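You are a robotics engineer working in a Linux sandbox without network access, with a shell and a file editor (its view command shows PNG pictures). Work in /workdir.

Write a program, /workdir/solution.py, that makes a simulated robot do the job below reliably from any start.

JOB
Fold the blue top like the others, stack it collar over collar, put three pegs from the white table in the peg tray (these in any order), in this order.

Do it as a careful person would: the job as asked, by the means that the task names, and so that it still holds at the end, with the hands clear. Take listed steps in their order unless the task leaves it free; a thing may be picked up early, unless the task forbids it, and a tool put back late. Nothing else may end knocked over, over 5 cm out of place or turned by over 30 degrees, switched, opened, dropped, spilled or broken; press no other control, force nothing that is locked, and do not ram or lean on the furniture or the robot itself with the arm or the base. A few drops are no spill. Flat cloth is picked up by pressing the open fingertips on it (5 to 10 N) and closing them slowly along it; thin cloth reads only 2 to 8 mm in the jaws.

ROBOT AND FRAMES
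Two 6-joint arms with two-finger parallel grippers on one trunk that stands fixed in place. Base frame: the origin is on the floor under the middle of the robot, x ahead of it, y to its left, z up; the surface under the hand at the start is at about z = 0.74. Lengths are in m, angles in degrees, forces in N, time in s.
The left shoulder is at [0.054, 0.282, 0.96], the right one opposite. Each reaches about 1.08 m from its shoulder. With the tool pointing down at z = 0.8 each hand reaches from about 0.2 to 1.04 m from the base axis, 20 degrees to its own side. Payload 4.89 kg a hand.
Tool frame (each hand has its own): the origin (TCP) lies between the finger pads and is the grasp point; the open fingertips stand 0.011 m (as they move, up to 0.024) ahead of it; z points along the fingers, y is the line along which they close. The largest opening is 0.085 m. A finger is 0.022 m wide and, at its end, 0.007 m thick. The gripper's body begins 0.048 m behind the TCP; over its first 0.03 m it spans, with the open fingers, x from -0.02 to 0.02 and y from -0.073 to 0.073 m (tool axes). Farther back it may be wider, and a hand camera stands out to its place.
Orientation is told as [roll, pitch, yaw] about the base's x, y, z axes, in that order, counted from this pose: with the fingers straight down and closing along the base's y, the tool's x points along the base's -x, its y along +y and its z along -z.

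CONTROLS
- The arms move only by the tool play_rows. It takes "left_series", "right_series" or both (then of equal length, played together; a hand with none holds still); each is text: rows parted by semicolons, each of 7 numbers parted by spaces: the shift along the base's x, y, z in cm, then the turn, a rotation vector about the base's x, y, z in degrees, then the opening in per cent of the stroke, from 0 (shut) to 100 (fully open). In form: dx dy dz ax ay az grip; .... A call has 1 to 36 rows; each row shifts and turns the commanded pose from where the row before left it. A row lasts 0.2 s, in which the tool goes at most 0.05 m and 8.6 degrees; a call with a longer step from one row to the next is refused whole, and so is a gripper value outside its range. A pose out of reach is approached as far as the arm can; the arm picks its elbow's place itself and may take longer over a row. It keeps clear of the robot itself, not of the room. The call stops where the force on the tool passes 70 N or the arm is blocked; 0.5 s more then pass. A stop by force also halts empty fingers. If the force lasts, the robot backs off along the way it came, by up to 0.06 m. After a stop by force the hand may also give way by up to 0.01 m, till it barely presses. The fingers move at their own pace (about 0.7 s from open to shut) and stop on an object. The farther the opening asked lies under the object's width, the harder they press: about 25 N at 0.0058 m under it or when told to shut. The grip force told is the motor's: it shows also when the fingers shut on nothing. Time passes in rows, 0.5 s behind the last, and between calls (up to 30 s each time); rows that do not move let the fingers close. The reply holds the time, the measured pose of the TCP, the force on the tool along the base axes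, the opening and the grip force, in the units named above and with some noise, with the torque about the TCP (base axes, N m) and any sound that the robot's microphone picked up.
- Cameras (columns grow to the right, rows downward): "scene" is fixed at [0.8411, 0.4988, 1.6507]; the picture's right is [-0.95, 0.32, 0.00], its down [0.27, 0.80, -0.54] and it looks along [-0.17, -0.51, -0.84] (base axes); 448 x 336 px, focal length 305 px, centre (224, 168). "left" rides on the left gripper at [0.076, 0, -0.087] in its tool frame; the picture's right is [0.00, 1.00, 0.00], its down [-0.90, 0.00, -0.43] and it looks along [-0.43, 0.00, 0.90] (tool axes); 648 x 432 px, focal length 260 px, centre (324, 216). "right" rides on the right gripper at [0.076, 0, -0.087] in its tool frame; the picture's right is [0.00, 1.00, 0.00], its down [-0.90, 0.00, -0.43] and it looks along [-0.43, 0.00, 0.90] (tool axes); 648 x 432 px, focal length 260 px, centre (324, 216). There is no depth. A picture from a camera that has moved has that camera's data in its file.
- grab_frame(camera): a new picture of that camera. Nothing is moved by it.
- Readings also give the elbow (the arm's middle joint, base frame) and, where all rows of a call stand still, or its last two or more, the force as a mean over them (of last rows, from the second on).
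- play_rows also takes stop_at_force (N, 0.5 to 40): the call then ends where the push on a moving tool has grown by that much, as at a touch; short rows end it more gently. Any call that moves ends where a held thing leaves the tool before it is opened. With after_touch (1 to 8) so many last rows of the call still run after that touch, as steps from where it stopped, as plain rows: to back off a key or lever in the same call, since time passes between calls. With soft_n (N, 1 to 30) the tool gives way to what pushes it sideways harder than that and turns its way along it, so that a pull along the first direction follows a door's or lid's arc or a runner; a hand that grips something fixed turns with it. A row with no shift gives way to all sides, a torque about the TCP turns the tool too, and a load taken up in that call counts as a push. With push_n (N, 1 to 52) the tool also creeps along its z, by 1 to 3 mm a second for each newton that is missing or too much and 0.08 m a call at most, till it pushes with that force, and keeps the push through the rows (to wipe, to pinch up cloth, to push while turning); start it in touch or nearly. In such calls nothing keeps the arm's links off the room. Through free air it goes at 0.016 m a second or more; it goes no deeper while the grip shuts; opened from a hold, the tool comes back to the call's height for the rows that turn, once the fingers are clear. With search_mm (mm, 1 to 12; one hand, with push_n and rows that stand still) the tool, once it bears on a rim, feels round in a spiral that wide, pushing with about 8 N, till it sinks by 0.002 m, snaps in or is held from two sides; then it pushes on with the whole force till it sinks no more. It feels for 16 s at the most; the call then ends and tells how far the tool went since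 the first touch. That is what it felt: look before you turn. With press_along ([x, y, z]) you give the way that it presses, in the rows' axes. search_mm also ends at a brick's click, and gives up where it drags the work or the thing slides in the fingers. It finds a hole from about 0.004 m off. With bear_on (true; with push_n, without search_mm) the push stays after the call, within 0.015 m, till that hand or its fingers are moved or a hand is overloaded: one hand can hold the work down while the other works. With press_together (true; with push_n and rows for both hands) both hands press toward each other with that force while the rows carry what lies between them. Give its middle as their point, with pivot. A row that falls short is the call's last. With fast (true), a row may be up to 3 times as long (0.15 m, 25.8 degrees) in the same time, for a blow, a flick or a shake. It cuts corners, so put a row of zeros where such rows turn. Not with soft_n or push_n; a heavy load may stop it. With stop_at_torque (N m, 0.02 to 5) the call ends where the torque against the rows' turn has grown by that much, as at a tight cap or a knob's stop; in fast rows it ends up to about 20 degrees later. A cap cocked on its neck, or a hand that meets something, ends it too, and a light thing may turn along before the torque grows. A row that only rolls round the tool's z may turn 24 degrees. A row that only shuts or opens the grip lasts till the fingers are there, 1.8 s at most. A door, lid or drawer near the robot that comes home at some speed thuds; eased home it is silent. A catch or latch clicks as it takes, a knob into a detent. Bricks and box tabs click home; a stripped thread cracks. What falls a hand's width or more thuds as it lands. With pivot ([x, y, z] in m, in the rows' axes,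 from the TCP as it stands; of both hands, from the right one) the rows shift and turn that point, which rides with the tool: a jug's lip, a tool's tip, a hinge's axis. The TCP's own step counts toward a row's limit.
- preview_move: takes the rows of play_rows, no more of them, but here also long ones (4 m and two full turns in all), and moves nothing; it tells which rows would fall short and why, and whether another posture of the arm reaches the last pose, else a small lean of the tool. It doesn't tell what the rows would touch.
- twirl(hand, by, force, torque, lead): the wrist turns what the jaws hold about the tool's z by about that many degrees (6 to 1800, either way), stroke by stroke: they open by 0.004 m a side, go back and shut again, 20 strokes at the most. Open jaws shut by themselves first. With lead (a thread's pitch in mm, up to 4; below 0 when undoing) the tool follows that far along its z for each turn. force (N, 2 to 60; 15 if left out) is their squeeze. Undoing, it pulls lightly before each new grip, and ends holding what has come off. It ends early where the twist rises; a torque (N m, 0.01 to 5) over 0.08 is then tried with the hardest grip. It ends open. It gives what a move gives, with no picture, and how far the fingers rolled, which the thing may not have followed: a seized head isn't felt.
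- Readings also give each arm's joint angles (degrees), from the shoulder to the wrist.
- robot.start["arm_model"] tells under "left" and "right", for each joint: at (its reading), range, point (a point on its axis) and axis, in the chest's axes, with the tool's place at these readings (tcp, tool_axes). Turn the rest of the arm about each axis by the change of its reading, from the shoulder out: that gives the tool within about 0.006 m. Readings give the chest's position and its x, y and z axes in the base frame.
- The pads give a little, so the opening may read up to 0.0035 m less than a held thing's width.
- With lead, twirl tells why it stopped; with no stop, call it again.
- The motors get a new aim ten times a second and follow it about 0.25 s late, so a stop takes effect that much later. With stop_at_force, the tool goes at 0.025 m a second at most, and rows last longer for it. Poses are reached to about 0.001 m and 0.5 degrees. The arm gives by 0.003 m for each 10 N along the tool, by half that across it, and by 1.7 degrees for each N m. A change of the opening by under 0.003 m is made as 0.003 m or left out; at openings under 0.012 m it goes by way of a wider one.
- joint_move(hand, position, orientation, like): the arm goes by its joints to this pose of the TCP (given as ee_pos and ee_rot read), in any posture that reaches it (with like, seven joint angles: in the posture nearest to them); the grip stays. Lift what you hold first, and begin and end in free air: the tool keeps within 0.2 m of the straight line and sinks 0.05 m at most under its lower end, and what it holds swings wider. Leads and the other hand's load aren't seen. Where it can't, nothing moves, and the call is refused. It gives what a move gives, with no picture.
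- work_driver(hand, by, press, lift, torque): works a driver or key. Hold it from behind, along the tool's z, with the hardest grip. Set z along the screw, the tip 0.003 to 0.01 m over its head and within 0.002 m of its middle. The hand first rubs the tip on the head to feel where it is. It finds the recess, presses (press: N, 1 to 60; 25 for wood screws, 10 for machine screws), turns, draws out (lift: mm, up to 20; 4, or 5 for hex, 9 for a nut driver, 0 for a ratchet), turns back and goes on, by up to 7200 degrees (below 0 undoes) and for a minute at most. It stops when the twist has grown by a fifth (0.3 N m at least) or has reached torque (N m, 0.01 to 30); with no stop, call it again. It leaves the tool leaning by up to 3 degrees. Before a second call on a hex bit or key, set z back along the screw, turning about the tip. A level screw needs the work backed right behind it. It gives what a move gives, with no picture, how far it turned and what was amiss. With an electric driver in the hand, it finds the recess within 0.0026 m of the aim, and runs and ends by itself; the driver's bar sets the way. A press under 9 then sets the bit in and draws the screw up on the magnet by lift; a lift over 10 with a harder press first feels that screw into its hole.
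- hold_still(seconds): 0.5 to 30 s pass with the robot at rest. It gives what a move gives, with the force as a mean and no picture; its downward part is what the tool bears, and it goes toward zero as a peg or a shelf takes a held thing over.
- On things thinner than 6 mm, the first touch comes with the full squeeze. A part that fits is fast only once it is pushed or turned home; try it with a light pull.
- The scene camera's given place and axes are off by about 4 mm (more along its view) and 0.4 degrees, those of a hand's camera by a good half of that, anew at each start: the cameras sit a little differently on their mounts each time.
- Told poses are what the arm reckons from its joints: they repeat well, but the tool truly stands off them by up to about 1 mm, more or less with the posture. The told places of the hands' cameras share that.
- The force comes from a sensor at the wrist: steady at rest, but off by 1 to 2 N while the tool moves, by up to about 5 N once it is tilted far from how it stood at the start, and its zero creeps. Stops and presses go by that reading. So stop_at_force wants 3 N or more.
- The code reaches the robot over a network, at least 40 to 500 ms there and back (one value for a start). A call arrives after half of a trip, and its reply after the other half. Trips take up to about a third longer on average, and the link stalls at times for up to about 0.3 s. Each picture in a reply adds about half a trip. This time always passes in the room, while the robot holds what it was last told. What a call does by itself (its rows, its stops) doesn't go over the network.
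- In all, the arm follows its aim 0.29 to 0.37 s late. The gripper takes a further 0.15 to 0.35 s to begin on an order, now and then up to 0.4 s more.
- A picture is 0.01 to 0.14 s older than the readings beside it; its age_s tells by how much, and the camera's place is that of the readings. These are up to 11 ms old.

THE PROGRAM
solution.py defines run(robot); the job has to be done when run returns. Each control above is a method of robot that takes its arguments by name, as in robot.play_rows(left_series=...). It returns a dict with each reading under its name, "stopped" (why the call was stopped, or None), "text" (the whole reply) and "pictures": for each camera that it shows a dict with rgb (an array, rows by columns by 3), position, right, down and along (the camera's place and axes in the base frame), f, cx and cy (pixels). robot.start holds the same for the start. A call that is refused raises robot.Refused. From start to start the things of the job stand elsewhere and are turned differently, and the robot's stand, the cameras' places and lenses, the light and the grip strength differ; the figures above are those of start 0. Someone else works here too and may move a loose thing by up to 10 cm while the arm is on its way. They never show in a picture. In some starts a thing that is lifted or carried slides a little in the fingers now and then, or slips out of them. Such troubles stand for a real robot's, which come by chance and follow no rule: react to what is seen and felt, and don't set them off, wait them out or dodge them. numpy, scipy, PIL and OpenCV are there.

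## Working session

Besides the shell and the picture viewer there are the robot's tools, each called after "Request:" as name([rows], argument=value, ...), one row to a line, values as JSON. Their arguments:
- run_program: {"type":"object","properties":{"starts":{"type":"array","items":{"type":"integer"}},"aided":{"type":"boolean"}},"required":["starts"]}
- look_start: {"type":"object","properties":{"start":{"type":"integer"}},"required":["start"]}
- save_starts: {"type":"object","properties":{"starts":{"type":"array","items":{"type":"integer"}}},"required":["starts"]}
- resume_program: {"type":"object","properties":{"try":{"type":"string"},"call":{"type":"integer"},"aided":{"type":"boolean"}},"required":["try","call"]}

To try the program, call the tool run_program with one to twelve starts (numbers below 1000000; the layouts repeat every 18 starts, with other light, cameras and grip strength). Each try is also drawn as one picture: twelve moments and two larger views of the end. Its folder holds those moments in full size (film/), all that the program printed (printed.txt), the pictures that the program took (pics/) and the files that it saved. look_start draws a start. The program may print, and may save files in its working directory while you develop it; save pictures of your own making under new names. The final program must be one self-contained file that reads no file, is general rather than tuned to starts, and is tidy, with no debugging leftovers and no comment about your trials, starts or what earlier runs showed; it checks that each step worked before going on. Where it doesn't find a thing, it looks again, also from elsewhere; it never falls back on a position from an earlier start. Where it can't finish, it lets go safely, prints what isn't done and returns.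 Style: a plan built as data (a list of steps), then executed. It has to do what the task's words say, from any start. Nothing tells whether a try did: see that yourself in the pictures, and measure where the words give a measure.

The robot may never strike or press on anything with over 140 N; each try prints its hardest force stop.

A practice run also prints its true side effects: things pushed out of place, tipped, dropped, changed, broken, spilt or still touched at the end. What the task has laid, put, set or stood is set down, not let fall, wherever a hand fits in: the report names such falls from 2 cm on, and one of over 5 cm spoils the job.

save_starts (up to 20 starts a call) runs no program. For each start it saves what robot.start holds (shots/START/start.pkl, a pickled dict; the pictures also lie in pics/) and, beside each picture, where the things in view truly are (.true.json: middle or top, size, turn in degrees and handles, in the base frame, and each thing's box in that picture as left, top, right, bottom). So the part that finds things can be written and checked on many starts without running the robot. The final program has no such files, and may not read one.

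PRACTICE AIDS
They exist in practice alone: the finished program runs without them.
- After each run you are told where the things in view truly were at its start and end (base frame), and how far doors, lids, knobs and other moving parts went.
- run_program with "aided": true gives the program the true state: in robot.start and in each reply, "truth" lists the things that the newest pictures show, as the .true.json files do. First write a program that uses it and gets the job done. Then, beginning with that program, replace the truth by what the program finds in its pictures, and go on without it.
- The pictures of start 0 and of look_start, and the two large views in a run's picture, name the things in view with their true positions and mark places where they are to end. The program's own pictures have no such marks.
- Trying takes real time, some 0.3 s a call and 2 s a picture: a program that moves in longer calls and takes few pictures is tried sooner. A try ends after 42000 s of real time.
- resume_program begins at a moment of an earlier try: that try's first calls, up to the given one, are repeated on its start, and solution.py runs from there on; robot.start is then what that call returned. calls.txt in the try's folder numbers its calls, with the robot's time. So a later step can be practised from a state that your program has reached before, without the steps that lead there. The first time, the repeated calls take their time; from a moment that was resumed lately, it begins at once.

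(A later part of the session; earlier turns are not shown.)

```bash
cd /workdir; sed -n 295,670p src/d_job.py
```

```text
        pegs = self.loose_pegs([self.peer(hand, peg.origin, peg.ground + 0.19, destination)])
        if not pegs:
            raise Failed('the peg is no longer where it was')
        peg = min(pegs, key=lambda p: np.linalg.norm(p.origin - peg.origin) + 0.1 * (self.finger_room(p, pegs) < 0.002))
        opening = 0.045 if self.finger_room(peg, pegs) > 0.012 else 0.034
        self.go({hand: [To(peg.origin, peg.ground + 0.06, jaw_yaw(peg.v, heading(hand, peg.origin)), jaws=opening), To(z=peg.ground + 0.028)]})
        self.arms.move({hand: [To(z=peg.ground + 0.0045)]}, stop_at_force=8)
        if self.arms.z(hand) < peg.ground + 0.012:
            self.go({hand: [To(z=self.arms.z(hand) + 0.0005, jaws=0.008, rows=4)]})
        if not 0.012 < self.arms.width(hand) < 0.03:
            self.go({hand: [To(jaws=opening, rows=2), To(z=0.9)]})
            raise Failed('the fingers missed the peg')
        return hand

    def finger_room(self, peg, pegs):
        """How far the narrowly opened fingers stay from the things round a peg."""
        fingers = peg.at(*rectangle((0.022, 0.048)).T)
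        things = [(self.tray, TRAY_SIZE), (self.pile, PILE_SIZE)] + [(p, PEG_SIZE) for p in pegs if p is not peg]
        return min(thing.outside(fingers, size).min() for thing, size in things)

    def set_peg_down(self, hand, xy, yaw, z):
        width = self.arms.width(hand)
        self.go({hand: [To(xy, max(self.arms.z(hand), 0.83), yaw), To(z=z + 0.022)]})
        if self.arms.width(hand) < 0.012:
            raise Failed('the peg slipped out of the fingers')
        self.arms.move({hand: [To(z=z)]}, stop_at_force=4)
        self.go({hand: [To(jaws=width + 0.006, z=self.arms.z(hand) + 0.0001, rows=3), To(z=0.86)]})

    def park_pegs(self):
        """Moves the pegs that lie where the top is to be folded; they go into the tray only after the stacking."""
        for _ in range(6):
            pegs = self.scan_for_pegs(PEGS)
            corners = self.tray.at(*rectangle(TRAY_SIZE).T)
            tray = swept(corners, corners + (0 if self.tray_spot is None else self.tray_spot - self.tray.origin))
            free = clearance(self.busy if self.tray_spot is None else self.busy | tray)
            in_the_way = [p for p in pegs if sample(free, p.at(np.array([-0.038, 0, 0.038]), 0)).min() < 0.03]
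            if not in_the_way:
                return None
            for peg in in_the_way:
                taken = self.busy | tray
                for neighbour in pegs:
                    taken = taken | footprint(neighbour, PEG_SIZE)
                spot = nearest_cell((clearance(taken) > 0.075) & footprint(self.table, TABLE_SIZE - 0.11)
                                    & (distance('right', GRID) < 0.86) & (GRID[..., 0] > 0.36), (peg.origin + self.tray.origin) / 2)
                if spot is None:
                    raise Failed('there is no room to put a peg aside')
                hand = self.take_peg(peg, spot)
                self.carry({hand: [To(z=0.83)]})
                self.set_peg_down(hand, spot, self.arms.yaw(hand), TABLE + 0.0055)
                peg.origin = spot
        raise Failed('pegs stay in the way')

    def make_room(self):
        """Slides the basket, and the tray if need be, out of the way."""
        def clear_of_top():
            needed = max(self.line.origin[1] + 0.28, self.place.at(*WHOLE.T)[:, 1].max() + 0.02)
            if self.basket.at(*rectangle(BASKET_SIZE - 0.02).T)[:, 1].min() > needed:
                return Frame(self.basket.origin, self.basket.turn)
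            y = np.clip(needed + BASKET_SIZE[1] / 2, self.basket.origin[1], self.end - BASKET_SIZE[1] / 2 + 0.01)
            return Frame((self.basket.origin[0], y), 0)

        if self.tray_spot is not None:
            self.slide(self.tray, lambda: Frame(self.tray_spot, self.tray.turn))
        self.slide(self.basket, clear_of_top)

    def put_back(self):
        for box in (self.basket, self.tray):
            if box.home:
                way = swept(*(frame.at(*rectangle(box.size).T) for frame in (box, box.home)))
                if not (self.stacked or self.in_basket) and (way & self.see_top().mask).any():
                    return 'the top lies in the way'
                self.slide(box, lambda: box.home)
                box.home = None
        return None

    def fill_tray(self):
        slots = np.array([0.026, -0.026, 0.0])
        for _ in range(2 * PEGS):
            pegs = self.scan_for_pegs(PEGS - self.pegs_in)
            if not pegs:
                return None if self.pegs_in >= PEGS else 'only %d pegs were found' % self.pegs_in
            for peg in sorted(pegs, key=lambda p: np.linalg.norm(p.origin - self.tray.origin)):
                hand = self.take_peg(peg, self.tray.origin)
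                self.carry({hand: [To(z=0.83), To(self.tray.origin, 0.95, heading(hand, self.tray.origin))]})
                picture = self.arms.picture(hand)
                self.tray.see([picture])
                level, _ = colour_map([picture], orange, TABLE + 0.015)
                filled = [(sample(level, self.tray.at(*np.mgrid[s - 0.01:s + 0.011:CELL, -0.03:0.03:CELL])) > 0.4).mean() for s in slots]
                slot = np.argmin(np.maximum(filled, 0.15))
                self.go({hand: [To(z=0.83)]})
                self.set_peg_down(hand, self.tray.at(slots[slot], 0), jaw_yaw(self.tray.u, self.arms.yaw(hand)),
                                  TABLE + (0.011 if slots[slot] else 0.017))
                self.pegs_in += 1
        raise Failed('pegs stay outside the tray')

    def withdraw(self):
        self.go({h: [self.rise(h), To([0.48, 0.3 * SIDE[h]], 1.08, 0, (0, 0), STROKE)] for h in HANDS})

    # -- spreading the top

    def lane(self):
        """x and y of the middle of the line along which the hanging top is laid out."""
        return max(self.edge + 0.19, 0.5), self.line.origin[1]

    def out_of_basket(self):
        """Waypoints with which the left hand lifts the top out of the basket and trails it along the lane; None if it is not in there."""
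        basket, (x, y) = self.basket, self.lane()
        picture = self.peer('left', basket.origin, 1.1, (x, y - 0.08))
        heap = self.cloth([picture], TABLE + 0.04)
        if basket.outside(heap.points.mean(0), BASKET_SIZE) > 0:
            return None
        basket.see([picture])
        xy = basket.origin if heap.inside(basket.origin)[0] > 0.04 else heap.points.mean(0)
        z = TABLE + max(0.026 - 0.002 * self.grabs, 0.014)
        self.grabs += 1
        self.go({'left': [To(xy, 0.86, wrap(basket.turn, 180), jaws=0.06)], 'right': [To([x, y - 0.38], 1.02, 90)]})
        return [To(z=z), To(xy + Y * 0.004, z + 0.001, jaws=0, rows=3), To(z=z + 0.004, rows=4), To(xy - Y * 0.05, 1.076),
                To([x, y - 0.08], 1.056, 0), To([x, y - 0.06], 0.996), To([x, y + 0.18], 0.836)]

    def see_top(self):
        """Looks for the top where it is expected, and then along the table."""
        if self.stacked:
            return self.cloth([self.peer('right', self.pile.origin, 1.15)], PILE_TOP + 0.015)
        pictures = []
        for shift in (0, -0.3, 0.2):
            pictures += self.overlook(Frame(self.line.at(0, shift), 0), 0.2)
            if Shape(pictures, blue, TABLE + 0.005).area > 0.025:
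                break
        return self.cloth(pictures)

    def clear_of_things(self, points):
        """Whether the fingers fit between these points and the tray or the pile's edge."""
        return (self.tray.outside(points, TRAY_SIZE) > 0.025) & (np.abs(self.pile.outside(points, PILE_SIZE)) > 0.04)

    def take_cuffs(self):
        """Takes a top that lies half open on the table by both cuffs, or by one if they lie crosswise."""
        self.top, self.by_cuff = None, ()
        if self.in_basket or self.stacked:
            return
        self.top = self.see_top()
        cuffs = {h: cuff for h, cuff in find_cuffs(self.top).items() if distance(h, cuff) < 1.03 and self.clear_of_things(cuff)}
        if len(cuffs) == 2 and (cuffs['left'] - cuffs['right'])[1] < 0.25:
            del cuffs['right']
        spots = {h: Spot(cuff, self.top.inward(cuff), 0) for h, cuff in cuffs.items()}
        if len(spots) == 1:
            (hand, spot), = spots.items()
            spot.yaw = heading(hand, spot.edge)
            self.make_way(hand, spot.edge, *self.trail_ends(hand))
        if spots:
            try:
                self.pinch(spots)
                self.by_cuff = tuple(spots)
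            except Failed:
                self.recover()

    def take_anywhere(self):
        """Pinches the top's upper layers, beside the print if that shows, else at another place each time. Returns the hand."""
        top = self.top or self.see_top()
        depth = top.inside(top.points)
        points = top.points[self.clear_of_things(top.points) & (depth > min(0.04, depth.max() / 2))]
        if len(points) == 0:
            raise Failed('there is no place to take the top by')
        if top.shows_print():
            point = points[np.linalg.norm(points - np.median(top.marks, axis=0) - 0.03 * Y, axis=1).argmin()]
        else:
            point = points[np.argmax(points @ direction(70 + 140 * self.tangles))]
            self.tangles += 1
        hand = 'left' if distance('left', point) < max(0.98, distance('right', point)) else 'right'
        self.make_way(hand, point, *self.trail_ends(hand))
        across = normal(direction(heading(hand, point)))
        level = PILE_TOP if self.pile.outside(point, PILE_SIZE) < 0 else TABLE
        self.pinch({hand: Spot(point - across * 0.01, across, heading(hand, point))}, level=level + (0.004 if top.area < 0.07 else 0.0025))
        return hand

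    def trail_ends(self, hand):
        """Where a hand lets the top hang, and where it ends after trailing it along the lane."""
        x, y = self.lane()
        return np.array([x, y - (0.11 if self.by_cuff else 0.18)]), pulled_in(hand, np.array([x, y + 0.24]), 0.77, -Y)

    def off_the_table(self):
        """The hand that holds the top, and the waypoints with which it lifts it and trails it along the lane."""
        hand = 'left' if self.by_cuff else self.take_anywhere()
        high, low = self.trail_ends(hand)
        on_pile = self.pile.outside(self.arms.xy(hand), PILE_SIZE) < 0
        return hand, [To(z=0.87), To(z=1.2) if on_pile else To(high + 0.08 * Y, 1.1), To(high, 1.31, 0, direction(heading(hand, high)) * 40),
                      To(rows=2), To(high + 0.02 * Y, 1.27), To(low, 0.82, lean=(0, 0))]

    def take_corner(self):
        """Lets the top hang and lays it down; the right hand takes the end that hung lowest."""
        if 'right' in self.by_cuff:
            return
        arms, (x, y) = self.arms, self.lane()
        hand, way = 'left', self.in_basket and self.out_of_basket()
        if not way:
            self.in_basket = False
            hand, way = self.off_the_table()
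        held, view = way[-1].xy, To([x, y - 0.08], 1.05, 90, (0, 0), STROKE)
        self.carry({hand: way, **({'right': [To()] * (len(way) - 1) + [view]} if hand == 'left' else {})}, [hand])
        self.in_basket = self.stacked = False
        if hand == 'right':
            self.go({'right': [To(z=0.78), To(jaws=0.04, rows=3), To(z=0.9), view]})
        top = self.cloth([arms.picture('right')])
        rim = top.rim[top.rim[:, 1] < held[1] - 0.05]
        if len(rim) == 0:
            raise Failed('the top did not trail out')
        end = rim[np.linalg.norm(rim - held, axis=1).argmax()]
        end = top.extreme(end - held, end)
        if self.tray.outside(end, TRAY_SIZE) < 0.02:
            raise Failed('the end of the top lies against the tray')
        inward = unit(top.inward(end) + unit(held - end))
        self.pinch({'right': Spot(end, inward, angle(inward) - 90)})

    def take_opposite_corner(self):
        """The right hand lets the top hang from its corner; the left hand takes the sleeve that hangs lowest."""
        if 'left' in self.by_cuff:
            return
        arms, (x, y) = self.arms, self.lane()
        high = pulled_in('right', np.array([x, y + 0.15]), 1.34, -Y)
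        for twist in (-35, -75):
            self.carry({'right': [To(z=arms.z('right') + 0.04), To(high - Y * 0.12, 0.98),
                                  To(high, 1.31, twist, direction(heading('right', high)) * 50), To(rows=2),
                                  To(high - Y * 0.01, 1.25), To(high - Y * 0.35, 0.976, lean=(0, 0))],
                        'left': [To(jaws=0.06, rows=3), To([x - 0.05, min(y + 0.42, self.end - 0.15)], 1.02, -90), To(jaws=STROKE),
                                 To(), To(), To(high)]}, ['right'])
            top = self.cloth([arms.picture('left')])
            tip = end = top.extreme(Y)
            if self.by_cuff:    # then a corner of the hem hangs lowest
                break
            tip = top.extreme([-1, 0.5], end, 0.17)
            flank = top.rim[(top.rim[:, 1] < tip[1]) & (top.rim[:, 1] > tip[1] - 0.17) & (top.rim[:, 0] < end[0] + 0.05)]
            hull = cv2.convexHull(top.rim.astype('f4'))
            armpit = max((cv2.pointPolygonTest(hull, tuple(map(float, p)), True) for p in flank), default=0)
            if armpit > 0.014:
                break
        inward = top.inward(tip)
        self.pinch({'left': Spot(tip, inward, angle(inward) + 90)})

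    def take_sleeves(self):
        """Lays the top down by its diagonal, which shows the other sleeve, and takes that with the right hand."""
        if len(self.by_cuff) == 2:
            return
        arms = self.arms
        line = Frame((max(self.edge + 0.015, 0.35), self.line.origin[1]), 0)
        level = {h: 0 for h in HANDS}
        self.carry(together(abreast(line, 0.34, 1.116, 0.44), abreast(line, 0.41, 1.076, 0.46, level),
                            abreast(line, 0.07, 0.806, 0.456, lean=(0, 0)), abreast(line, 0, 0.756, 0.456)))
        self.go({'right': release('right', arms.xy('right'), 0.756, -X) + [To(upright_at('right', line.at(0.23, -0.09), 1.13), 1.13, 90, jaws=STROKE)]})
        top = self.cloth([arms.picture('right')])
        frame, share = top.fit(half(1, FLANK), range(180, 270, 8))
        tip, held = top.extreme(frame.v, frame.at(*CUFF_TOP), 0.06), arms.xy('left')
        if not top.shows_print() or np.linalg.norm(find_cuffs(top).get('left', held) - held) > 0.2:
            raise Failed('the left hand does not hold its sleeve')
        if share < 0.58 or not 0.33 < np.linalg.norm(tip - held) < 0.56:
            raise Failed('the second sleeve does not show')
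        self.pinch({'right': Spot(tip, -frame.v, angle(-frame.v) - 90)})

    def lay_by_sleeves(self):
        """Lets the top hang from its sleeves and lays it down, the hem away from the robot."""
        arms, line = self.arms, self.line
        apart = min(np.linalg.norm(arms.xy('left') - arms.xy('right')) - 0.004, 0.475)
        level = {h: 0 for h in HANDS}
        self.carry(together({h: To(z=0.8) for h in HANDS}, abreast(line, 0.25, 1.1, apart - 0.01, level, (15, 0)),
                            abreast(line, 0.42, 1.17, apart, lean=(25, 0)), abreast(line, 0.42, 1.14, apart),
                            abreast(line, 0.09, 0.84, apart, lean=(0, 0)), abreast(line, 0, 0.757, apart)))
        self.top = self.cloth(self.overlook(line, 0.17, first={h: release(h, arms.xy(h), 0.757, -X) for h in HANDS}))
        hem = np.linspace(*self.hem_corners(), 9)
        if self.top.area < 0.112 or not 0.29 < np.linalg.norm(hem[0] - hem[-1]) < 0.36 or self.top.inside(hem).max() > 0.025:
            return 'the hem does not lie open'
        return None

    def hem_corners(self):
        """The left and the right corner of the top's far end."""
        far = self.top.rim[self.top.rim[:, 0] > self.top.rim[:, 0].max() - 0.13]
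        return [self.top.extreme(out, far[np.argmax(far @ out)], 0.02) for out in (X + 0.75 * Y, X - 0.75 * Y)]

    def lay_by_hem(self):
        """Lets the top hang from the corners of its hem and lays it out flat, face down, on the folding place."""
        arms, place = self.arms, self.place
        yaws = {h: place.turn - 45 * SIDE[h] for h in HANDS}
        spots = {h: Spot(corner, self.top.inward(corner), yaws[h]) for h, corner in zip(HANDS, self.hem_corners())}
        if np.linalg.norm(spots['left'].edge - spots['right'].edge) < 0.2:
            raise Failed('the hem is bunched')
        self.pinch(spots)
        self.carry({h: [To(arms.xy(h) - 0.04 * X, 0.86)] for h in HANDS})
        apart = self.stretch(0.296)
        stages = [abreast(place, a, z, apart, yaws, (0, 0))
                  for a, z in ((0.2, 1.04), (0.01, 1.25), (-0.005, 1.22), (0.04, 1.16), (0.409, 0.83), (0.458, 0.757))]
        for stage in stages[1:4]:
            stage['right'].lean = -15 * place.u     # keeps that wrist off the left upper arm
        self.carry(together(*stages))
        combs = {h: release(h, arms.xy(h), 0.757, unit(place.u + SIDE[h] * place.v)) for h in HANDS}
        self.top = self.cloth(self.overlook(place, 0.22, first=combs))
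        on_table = WHOLE if place.origin[0] > self.edge - 0.015 else BELOW_SHOULDERS
        self.frame, share = self.top.fit(on_table, place.turn + np.arange(-18, 19, 6))
        if self.top.shows_print():
            raise Failed('the top lies face up')
        narrowest = min(self.side_at('left', a) + self.side_at('right', a) for a in (0.28, 0.36, 0.44))
        return 'the top does not lie flat' if share < 0.6 or narrowest < 0.3 else None

    # -- folding

    def outline(self):
        """The top's outline along and across its frame."""
        self.top = self.top or self.cloth(self.overlook(self.frame, 0.24))
        return self.frame.local(self.top.rim).T

    def overhang(self):
        """How far the top's collar end hangs over the table's near edge."""
        return max(0.0, self.edge - self.frame.origin[0])

    def side_at(self, hand, at):
        """How far the top's side stands out from its middle."""
        a, b = self.outline()
        return np.max(SIDE[hand] * b[np.abs(a - at) < 0.01], initial=0.0)

    def fold_in(self, hand, held, line):
        """Waypoints that carry the held edge over the fold line of its side, and waypoints that let it go."""
        frame, side, thickness = self.frame, SIDE[hand], self.arms.width(hand)
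        a, b = frame.local(held)
        if abs(b) > line + 0.03:
            line += np.clip(5 * (thickness - 0.0037), 0, 0.016)     # a thick wad takes more of the body along
        flap = max(abs(b) - line, 0.02)
        start, way = self.arms.xy(hand), -side * frame.v
        z = TABLE + 0.022 + 0.03 * flap
        end = pulled_in(hand, frame.at(a, side * (line - flap + 0.008)), z, -frame.u)
        arc = [To(start + (end - start) * along, z + flap * height, lean=(0, 0), step=0.035)
               for along, height in ((0.15, 0.35), (0.5, 0.62), (0.85, 0.35), (1, 0))]
        return arc, release(hand, end, z, way, 0.016 if abs(b) > line else 0.026)

    def wide_places(self, at, reach):
        """For each side that is not yet folded in within reach of at: the point of the outline to take it by."""
        a, b = self.outline()
        near, places = np.abs(a - at) < reach, {}
        for h in HANDS:
            out = near & (b * SIDE[h] > 0.128)
            if out.sum() > 8:
                places[h] = self.top.rim[out][np.argmax((b * SIDE[h] - 1.2 * np.abs(a - at))[out])]
        return places

    def fold_sides(self, spots, line):
        """Pinches the sides of the top at once and folds them in, one after the other."""
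        frame = self.frame
        for h in set(HANDS) - set(spots):
            self.go({h: [self.aside(h, frame.at(0.24, 0)[1])]})
        held, comb = self.pinch(spots, 0.038), {}
        if 'right' in held:
            arc, comb['right'] = self.fold_in('right', held['right'], line)
            self.carry({'right': arc, **({'left': [To(lean=-frame.v * 12), To(lean=-frame.v * 26)]} if 'left' in held else {})})
        if 'left' in held:
            if comb:
                self.go({'right': comb.pop('right') + [To(frame.at(frame.local(held['right'])[0], -0.42), 0.95, lean=(0, 0))]})
            arc, comb['left'] = self.fold_in('left', held['left'], line)
            self.carry({'left': arc})
        self.top = self.cloth(self.overlook(frame, 0.24, first=comb))

    def side_spot(self, hand, a):
        while a > 0.36 and not reaches(hand, self.frame.at(a, SIDE[hand] * 0.06), TABLE + 0.022):
            a -= 0.005
        return Spot(self.frame.at(a, SIDE[hand] * self.side_at(hand, a)), -SIDE[hand] * self.frame.v, self.frame.turn)

    def fold_hems(self):
        spots = {h: self.side_spot(h, self.frame.local(point)[0]) for h, point in self.wide_places(HEM[0] - 0.04, 0.04).items()}
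        if spots:
            self.fold_sides(spots, HEM_LINE)
        return 'a corner of the hem still sticks out' if self.wide_places(HEM[0] - 0.02, 0.03) else None

    def fold_sleeves(self):
        frame = self.frame
        cuffs = self.wide_places(0.16 - self.overhang() / 2, 0.16)     # shoulders that hang over the edge follow less readily
        spots = {h: Spot(cuff, unit(self.top.inward(cuff) - SIDE[h] * frame.v), frame.turn) for h, cuff in cuffs.items()}
        if spots:
            self.fold_sides(spots, SLEEVE_LINE)
        return 'a sleeve still sticks out' if self.wide_places(0.16, 0.16) else None

    def tuck_sides(self):
        """Rolls the sides farther in where they bulge between the sleeves and the hem."""
```

```bash
cd /workdir; cat src/b_vision.py src/c_layout.py
```

```text
# ---------------------------------------------------------------- seeing

class Frame:
    """A place and a turn on the table: u is its first axis, v lies to the left of it."""

    def __init__(self, origin, turn):
        self.origin, self.turn = np.asarray(origin, float), turn
        self.u = direction(turn)
        self.v = normal(self.u)

    def at(self, a, b):
        return self.origin + np.multiply.outer(a, self.u) + np.multiply.outer(b, self.v)

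    def local(self, points):
        return (np.asarray(points) - self.origin) @ np.array([self.u, self.v]).T

    def outside(self, points, size):
        """Distance of points from a rectangle of this size round the origin, negative within."""
        beyond = np.abs(self.local(points)) - np.asarray(size) / 2
        return np.linalg.norm(np.maximum(beyond, 0), axis=-1) + np.minimum(beyond.max(-1), 0)


def rectangle(size):
    """Closed anticlockwise outline."""
    return np.array([(1, -1), (1, 1), (-1, 1), (-1, -1), (1, -1)]) * np.asarray(size) / 2


def along_outline(corners, spacing=0.008):
    """Evenly spread points of an outline, and the way to the left at each."""
    ends = np.asarray(corners, float)
    parts = [np.linspace(a, b, max(2, int(np.linalg.norm(b - a) / spacing)), endpoint=False) for a, b in zip(ends, ends[1:])]
    points = np.vstack(parts)
    return points, np.array([unit(normal(d)) for d in np.gradient(points, axis=0)])


CELL = 0.002
GRID = np.stack(np.meshgrid(np.arange(0.1, 1.45, CELL), np.arange(-1.0, 1.4, CELL), indexing='ij'), -1).astype('f4')

# Half of the open gripper as a hand's camera sees it, in focal lengths from the picture's centre.
GRIPPER = np.array([(-2.0, 1.2), (-1.25, 0.66), (-0.96, 0.44), (-0.68, 0.42), (-0.49, 0.16), (-0.42, 0.125),
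                    (-0.305, 0.14), (-0.305, 0.29), (-0.41, 0.52), (-0.42, 0.66)])


def sample(image, points):
    """Values of an image on GRID at points of the table."""
    cells = np.moveaxis((np.asarray(points) - GRID[0, 0]) / CELL, -1, 0)
    return ndimage.map_coordinates(image, cells, order=1, mode='nearest')


def unhidden(picture):
    """Pixels of a hand's picture that its gripper leaves free."""
    outline = np.vstack([GRIPPER, GRIPPER[::-1] * [-1, 1]])
    if not picture.get('jaws_open', True):
        outline = cv2.convexHull(outline.astype('f4'))[:, 0]
    outline = outline * picture['f'] + [picture['cx'], picture['cy']]
    return cv2.fillPoly(np.ones(picture['rgb'].shape[:2], 'f4'), [outline.astype('i4')], 0)


def top_view(picture, z):
    """The white-balanced picture laid on the level plane at height z, and where it is in view."""
    axes = np.array([picture['right'], picture['down'], picture['along']])
    rays = GRID @ axes[:, :2].T.astype('f4') + (axes @ ([0, 0, z] - np.asarray(picture['position']))).astype('f4')
    pixels = picture['f'] * rays[..., :2] / np.maximum(rays[..., 2:], 1e-3) + [picture['cx'] - 0.5, picture['cy'] - 0.5]
    pixels = pixels.astype('f4')
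    rgb = cv2.GaussianBlur(picture['rgb'].astype('f4'), (0, 0), 0.7)
    some = rgb[::4, ::4].reshape(-1, 3)
    order = np.argsort(some.sum(1))
    white = np.median(some[order[int(0.6 * len(order)):int(0.9 * len(order))]], axis=0)
    seen = cv2.remap(unhidden(picture), pixels, None, cv2.INTER_LINEAR) > 0.99
    return cv2.remap(rgb / white, pixels, None, cv2.INTER_LINEAR), seen


def excess(a, b):
    return (a - b) / (a + b + 0.1)


# For each colour a measure that is about 0 on the table and about 1 on the thing.
def blue(r, g, b):
    return np.minimum(excess(b, r), 3 * excess(b, g) + 0.25) / 0.31


def yellow(r, g, b):
    return np.minimum(excess(g, b) / 0.44, (0.2 - np.abs(excess(r, g) - 0.04)) / 0.12)


def green(r, g, b):
    return np.minimum(excess(g, r) / 0.35, excess(g, b) / 0.27)


def orange(r, g, b):
    return np.minimum(excess(r, g) / 0.22, excess(r, b) / 0.5)


def colour_map(pictures, colour, z):
    """How far each cell of GRID has the colour (0 to 1), the nearest camera counting most, and where it was seen."""
    total, weight = np.zeros(GRID.shape[:2]), np.zeros(GRID.shape[:2])
    for picture in pictures:
        rgb, seen = top_view(picture, z)
        level = colour(*cv2.split(rgb))
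        strong = seen & (level > 0.55)
        if strong.sum() > 1500:
            around = seen & ~strong & (cv2.blur(strong.astype('f4'), (25, 25)) > 0.01)
            low, high = np.median(level[around]), np.median(level[strong])
            level = (level - low) / (high - low)
        trust = seen / (0.1 ** 2 + ((GRID - picture['position'][:2]) ** 2).sum(-1)) ** 2
        total += trust * np.clip(level, -2, 1)
        weight += trust
    return total / np.maximum(weight, 1e-9), weight > 0


class Shape:
    """Silhouette of the largest patch of a colour on a level plane."""

    def __init__(self, pictures, colour, z, within=True):
        level, self.seen = colour_map(pictures, colour, z)
        labels, _ = ndimage.label((level > 0.4) & within)
        patch = (labels == 1 + np.argmax(np.bincount(labels.ravel(), minlength=2)[1:])).astype('u1')
        rims = cv2.findContours(patch, cv2.RETR_EXTERNAL, cv2.CHAIN_APPROX_NONE)[0]
        filled = cv2.drawContours(patch, rims, -1, 1, cv2.FILLED)
        self.mask = filled > 0
        self.points = GRID[self.mask].astype(float)
        self.area = len(self.points) * CELL ** 2
        self.marks = GRID[self.mask & (level < 0.1)]
        self.rim = rims[0][:, 0, ::-1] * CELL + GRID[0, 0] if rims else np.zeros((0, 2))
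        self.depth = (cv2.distanceTransform(filled, cv2.DIST_L2, 5) - cv2.distanceTransform(1 - filled, cv2.DIST_L2, 5)) * CELL

    def inside(self, points):
        """Distance from the outline, positive within."""
        return sample(self.depth, np.atleast_2d(points))

    def shows_print(self):
        return len(self.marks) > 60

    def whole(self):
        """Whether all of the outline was in view."""
        return self.area > 0 and self.seen[self.depth > -0.006].all()

    def extreme(self, way, near=None, radius=0.05):
        """The point of the outline (within radius of near) that stands out farthest along way."""
        rim = self.rim
        if near is not None:
            distance = np.linalg.norm(rim - near, axis=1)
            rim = rim[distance < max(radius, distance.min() + 0.02)]
        score = rim @ unit(way)
        best = rim[score > score.max() - 0.003]
        return best[np.argmin(np.linalg.norm(best - best.mean(0), axis=1))]

    def inward(self, point):
        """The way into the shape from a point of its outline."""
        return unit(self.points[np.linalg.norm(self.points - point, axis=1) < 0.035].mean(0) - point + 1e-5 * X)

    def fit(self, outline, turns):
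        """Best place for an outline that has the shape to its left: (frame, share of it that fits)."""
        points, inward = along_outline(outline)
        middle = points.mean(0)
        probes = np.vstack([points + 0.008 * inward, points - 0.008 * inward]) - middle
        wanted = np.repeat([0.008, -0.008], len(points))

        def misses(turn, places):
            return np.abs(self.inside(places[:, None] + Frame((0, 0), turn).at(*probes.T)) - wanted)

        def cost(turn, places):
            return np.minimum(misses(turn, places), 0.025).mean(1)

        low, high = self.rim.min(0), self.rim.max(0) + 0.001
        places = np.mgrid[low[0]:high[0]:0.016, low[1]:high[1]:0.016].reshape(2, -1).T
        coarse = []
        for turn in turns:
            costs = cost(turn, places)
            coarse.append((costs.min(), turn, *places[costs.argmin()]))
        frame = polish(cost, [c[1:] for c in sorted(coarse)[:3]])
        share = (misses(frame.turn, frame.origin[None]) < 0.012).mean()
        return Frame(frame.at(*-middle), frame.turn), share

    def box(self, along):
        """Frame of the smallest rectangle round the shape, its first axis nearest to along, and its size."""
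        corners = cv2.boxPoints(cv2.minAreaRect(self.rim.astype('f4')))
        turn = angle(along) + wrap(angle(corners[1] - corners[0]) - angle(along), 90)
        local = Frame((0, 0), turn).local(self.points)
        low, high = np.percentile(local, [1, 99], axis=0)
        return Frame(Frame((0, 0), turn).at(*(low + high) / 2), turn), (high - low) / 0.98


class Bundle(Frame):
    """The folded top as a picture from above shows it; u points to the end with the collar."""

    def __init__(self, picture, shape, z, along):
        frame, self.size = shape.box(along)
        super().__init__(frame.origin, frame.turn)
        self.picture, self.shape, self.rim = picture, shape, frame.local(shape.rim)
        rgb, _ = top_view(picture, z)
        grey = np.log(rgb[..., 2] + 0.05)
        self.collar, self.collar_shows = self.find_collar(cv2.GaussianBlur(grey, (0, 0), 0.7))
        printed = cv2.dilate((blue(*cv2.split(rgb)) < 0.5).astype('u1'), np.ones((9, 9))) > 0
        slopes = np.hypot(*np.gradient(cv2.GaussianBlur(grey, (0, 0), 1.5)))[(shape.depth > 0.012) & ~printed]
        self.roughness = slopes.sum() / max(len(slopes), 1)

    def find_collar(self, grey):
        """Middle of the dark half circle of the collar's seam, and how much of that seam shows."""
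        arc = np.array([direction(self.turn + turn) for turn in range(120, 241, 6)])
        necks = np.mgrid[0.04:self.size[0] / 2 + 0.015:0.003, -0.08:0.081:0.003].reshape(2, -1).T
        scores = []
        for radius in (0.058, 0.064):
            inner, on, outer = (sample(grey, self.at(*necks.T)[:, None] + arc * (radius + d)) for d in (-0.007, 0, 0.007))
            scores.append(np.tanh(((inner + outer) / 2 - on) / 0.05).mean(1))
        scores = np.max(scores, axis=0)
        return necks[scores.argmax()], scores.max()

    def fault(self, slack):
        """What keeps it from being neatly folded, or None; slack (m) is allowed for what handling may yet even out."""
        if np.any(np.abs(self.size - FOLDED_SIZE) > [0.018, 0.021]):
            return 'the folded top measures %.3f by %.3f m' % tuple(self.size)
        if self.shape.area < 0.88 * self.size.prod():
            return 'the folded top is not square'
        if np.max(np.abs(self.rim) - self.size / 2) > 0.0145:
            return 'something sticks out of the folded top'
        off_middle, off_end = abs(self.collar[1]), self.size[0] / 2 - self.collar[0]
        if self.collar_shows < 0.64 - 14 * slack or off_middle > 0.024 + slack or off_end > 0.04 + slack:
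            return 'the collar does not show in the middle'
        return 'the folded top is rumpled' if self.roughness > 0.042 + 0.7 * slack else None


def polish(cost, guesses):
    """The frame of least cost(turn, places) near the guesses (turn, x, y)."""
    fits = [minimize(lambda q: cost(q[0] * 300, q[None, 1:])[0], [turn / 300, x, y], method='Nelder-Mead',
                     options={'initial_simplex': [turn / 300, x, y] + np.eye(4, 3) * 0.006, 'xatol': 3e-4, 'fatol': 1})
            for turn, x, y in guesses]
    best = min(fits, key=lambda f: f.fun).x
    return Frame(best[1:], best[0] * 300)


def find_table(pictures, things):
    """The table's near edge (x) and left end (y): the straight edges that enclose the given points."""
    low, high = np.min(things, axis=0), np.max(things, axis=0)
    views = [top_view(picture, TABLE) for picture in pictures]
    found = []
    for axis in (0, 1):
        places, across = (GRID[:, 0, 0], GRID[0, :, 1]) if axis == 0 else (GRID[0, :, 1], GRID[:, 0, 0])
        first, last = (low[1], high[1]) if axis == 0 else (found[0], found[0] + TABLE_SIZE[0])
        band = (across > first) & (across < last)
        strength = np.zeros(len(places))
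        for rgb, seen in views:
            rgb, seen = np.moveaxis(rgb, axis, 0)[:, band], np.moveaxis(seen, axis, 0)[:, band]
            steps = np.abs(cv2.blur(np.roll(rgb, 2, 0) - np.roll(rgb, -2, 0), (15, 1))).sum(-1)
            valid = np.roll(seen, 3, 0) & np.roll(seen, -3, 0)
            rows = valid.sum(1) > 60
            line = np.nanmedian(np.where(valid, steps, np.nan)[rows], axis=1)
            strength[rows] = np.maximum(strength[rows], np.log1p(line / 0.03))
        score = np.sqrt(strength) + np.sqrt(np.interp(places + TABLE_SIZE[axis], places, strength))
        score[(places > low[axis] - 0.04) | (places + TABLE_SIZE[axis] < high[axis] + 0.1)] = -1
        found.append(float(places[score.argmax()]))
    return found[0], found[1] + TABLE_SIZE[1]


def find_basket(pictures, near):
    """Frame of the basket, from the bright line of its rim, or None; u runs along its long side."""
    points, inward = along_outline(rectangle(BASKET_SIZE), 0.02)
    straight = (np.abs(points) < BASKET_SIZE / 2 - 0.035).any(1)
    points, inward = points[straight], inward[straight] * 0.008
    views = [top_view(picture, BASKET_RIM) for picture in pictures]
    greys = [np.where(seen, np.log(rgb.mean(-1) + 0.05), np.nan) for rgb, seen in views]

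    def cost(turn, places):
        spots = [places[:, None] + Frame((0, 0), turn).at(*(points + k * inward).T) for k in (0, 1, -1)]
        steps = [on - beside for on, *sides in ([sample(grey, s) for s in spots] for grey in greys) for beside in sides]
        return -np.tanh(np.nan_to_num(steps) / 0.05).mean((0, 2))

    places = near + np.mgrid[-0.12:0.121:0.005, -0.12:0.121:0.005].reshape(2, -1).T
    coarse = []
    for turn in range(-90, 90, 3):
        costs = cost(turn, places)
        coarse.append((costs.min(), turn, *places[costs.argmin()]))
    frame = polish(cost, [c[1:] for c in sorted(coarse)[:4]])
    return frame if cost(frame.turn, frame.origin[None])[0] < -0.45 else None


def find_pile(pictures, within, rough=False):
    """Frame of the pile, u pointing to the end with the collar, or None."""
    top = Shape(pictures, yellow, PILE_TOP - 0.006, within)
    if top.area < 0.4 * PILE_SIZE.prod() or not (rough or top.whole()):
        return None
    outline = rectangle(FOLDED_SIZE)
    frame, _ = top.fit(outline, range(-90, 90, 10))
    rgb, seen = top_view(min(pictures, key=lambda p: np.linalg.norm(p['position'][:2] - frame.origin)), PILE_TOP)
    grey = cv2.GaussianBlur(rgb.mean(-1), (0, 0), 1)
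    seams = np.where(seen & (top.depth > 0.018), cv2.GaussianBlur(grey, (0, 0), 4) / np.maximum(grey, 0.01), 1)
    a, b = np.mgrid[0.03:0.1:CELL, -0.04:0.04:CELL]
    turn = max(frame.turn + np.arange(4) * 90, key=lambda t: sample(seams, Frame(frame.origin, t).at(a, b)).max(0).mean())
    return top.fit(outline, [wrap(turn)])[0]


def find_tray(pictures, within, rough=False):
    """Frame of the peg tray, u along its long side, or None."""
    tray = Shape(pictures, green, TRAY_RIM - 0.002, within)
    if tray.area < 0.25 * TRAY_SIZE.prod() or not (rough or tray.whole()):
        return None
    return tray.fit(rectangle(TRAY_SIZE), range(-90, 90, 10))[0]


def as_peg(points, narrowest):
    """Frame of the peg that the points make up, or None."""
    if len(points) < 60:
        return None
    axes = Frame((0, 0), angle(np.linalg.svd(points - points.mean(0), full_matrices=False)[2][0]))
    low, high = np.percentile(axes.local(points), [2, 98], axis=0)
    length, width = high - low
    return Frame(axes.at(*(low + high) / 2), axes.turn) if 0.045 < length < 0.105 and narrowest < width < 0.045 else None


def touching_pegs(points):
    """Parts the points of pegs that touch each other: first the fullest peg-sized strip with bare ends."""
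    pegs = []
    while 60 < len(points) < 2500 and len(pegs) < PEGS:
        strips = [Frame(middle, turn) for middle in points[::len(points) // 60] for turn in range(0, 180, 10)]
        strip = max(strips, key=lambda s: 2 * (s.outside(points, PEG_SIZE) < 0).sum() - (s.outside(points, PEG_SIZE + 0.02 * X) < 0).sum())
        own = strip.outside(points, PEG_SIZE) < 0.004
        pegs.append(as_peg(points[own], 0.014))
        points = points[~own]
    pegs = [peg for peg in pegs if peg]
    return pegs if len(pegs) > 1 else []


def find_pegs(pictures, ground, within, least=0.4):
    """Frames of the pegs that lie within the given cells, u along their length."""
    level, _ = colour_map(pictures, orange, ground + 0.011)
    mask = (level > least) & within
    labels, count = ndimage.label(cv2.dilate(mask.astype('u1'), np.ones((5, 5))))
    pegs = []
    for label in range(1, count + 1):
        points = GRID[mask & (labels == label)].astype(float)
        peg = as_peg(points, 0.008)
        pegs += [peg] if peg else touching_pegs(points)
    return pegs


# ---------------------------------------------------------------- the top's pattern and the room it needs

# Half of the flat top's outline: distance below the tips of the collar, distance from the middle.
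NECK, SHOULDER, CUFF_TOP, CUFF_LOW = (0.0, 0.056), (0.049, 0.153), (0.13, 0.272), (0.212, 0.2)
ARMPIT, HEM = (0.199, 0.173), (0.478, 0.17)
HALF = np.array([(HEM[0], 0.0), HEM, ARMPIT, CUFF_LOW, CUFF_TOP, (0.082, 0.215), SHOULDER, (0.016, 0.072), NECK, (0.014, 0.0)])


def half(side, points=HALF):
    """Those points on the given side of the pattern, ordered anticlockwise."""
    return (np.asarray(points) * [1, side])[::int(side)]


WHOLE = np.vstack([half(1), half(-1)[1:]])
FLANK = np.vstack([[(0.36, HEM[1])], HALF[2:]])
YOKE = np.vstack([HALF[2:], half(-1, HALF[6:9])])
BELOW_SHOULDERS = np.vstack([half(-1, HALF[:6]), half(1, HALF[1:6])])


def find_cuffs(top):
    """For each hand, the cuff by which it lays the top face down, as far as a sleeve and the shoulders lie open."""
    frame, share = max((top.fit(half(side, YOKE), range(0, 360, 9)) for side in (1, -1)), key=lambda fit: fit[1])
    if share < (0.69 if top.area > 0.15 else 0.82):
        return {}
    sides = {h: -SIDE[h] if top.shows_print() else SIDE[h] for h in HANDS}
    tips = {h: top.extreme(side * frame.v, frame.at(CUFF_TOP[0], side * CUFF_TOP[1]), 0.06) for h, side in sides.items()}
    return {h: tip for h, tip in tips.items() if sides[h] * frame.local(tip)[1] > 0.195}


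def cells_of(corners):
    """Cells of GRID inside a polygon."""
    pixels = np.round((np.asarray(corners) - GRID[0, 0]) / CELL)[:, ::-1].astype('i4')
    return cv2.fillPoly(np.zeros(GRID.shape[:2], 'u1'), [pixels], 1) > 0


def footprint(frame, size):
    return cells_of(frame.at(*rectangle(size).T))


def swept(*polygons):
    """Cells of GRID that a thing covers on its straight way between these places."""
    return cells_of(cv2.convexHull(np.vstack(polygons).astype('f4'))[:, 0])


def clearance(taken):
    """Distance of each cell of GRID from the taken ones."""
    return cv2.distanceTransform((~taken).astype('u1'), cv2.DIST_L2, 5) * CELL


def nearest_cell(allowed, point):
    cells = GRID[allowed].astype(float)
    return cells[np.linalg.norm(cells - point, axis=1).argmin()] if len(cells) else None


def folding_place(edge, pile, taken):
    """Frame for the flat top, collar towards the robot: left of the pile, clear of what is taken, in reach of both hands."""
    free = clearance(taken)
    outline = along_outline(WHOLE, 0.03)[0]
    necks = np.mgrid[0.3:0.8:0.01, pile.origin[1] + 0.25:0.8:0.01].reshape(2, -1).T
    options = []
    for turn in range(-20, 21, 5):
        def spots(points):
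            return necks[:, None] + Frame((0, 0), turn).at(*np.asarray(points).T)

        far = np.max([distance(h, spots(half(SIDE[h], [(0.458, 0.148), (0.42, 0.05), (0.14, -0.04)]))).max(1) for h in HANDS], axis=0)
        cramped = np.maximum(0, 0.29 - spots([(0, -0.148), (0, 0.148)])[..., 0].min(1))
        cramped += np.maximum(0, 0.3 - distance('left', spots([(0.04, 0.08)]))[:, 0])
        cramped += np.maximum(0, 0.28 - np.linalg.norm(spots([(0, -0.148)])[:, 0] - [0.06, 0.28], axis=1))
        overhang = np.maximum(0, edge + 0.025 - spots([(0.02, -0.08), (0.02, 0.08), (0.1, -0.272), (0.1, 0.272)])[..., 0].min(1))
        walled = np.maximum(0, spots([(0.458, -0.148), (0.458, 0.148)])[..., 0].max(1) - edge - WALL + 0.085)
        crowded = np.maximum(0, 0.03 - sample(free, spots(outline)).min(1))
        cost = (np.maximum(far, 0.9) + 4 * np.maximum(0, far - 1.05) + 2 * (overhang + walled) + 10 * (cramped + crowded)
                + 0.001 * abs(turn) + 0.02 * np.linalg.norm(necks - [edge + 0.06, pile.origin[1]], axis=1))
        options.append((cost.min(), Frame(necks[cost.argmin()], turn)))
    return min(options, key=lambda option: option[0])[1]


def spreading_place(edge, taken):
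    """Frame, square to the table, of the line on which the held edge of the top is laid while it is spread."""
    x = max(edge + 0.03, 0.35)
    things = GRID[taken & (GRID[..., 0] < x + 0.42)]
    return Frame((x, np.max(things[:, 1] + np.where(things[:, 0] < x + 0.12, 0.28, 0.21), initial=0.0)), 0)
```

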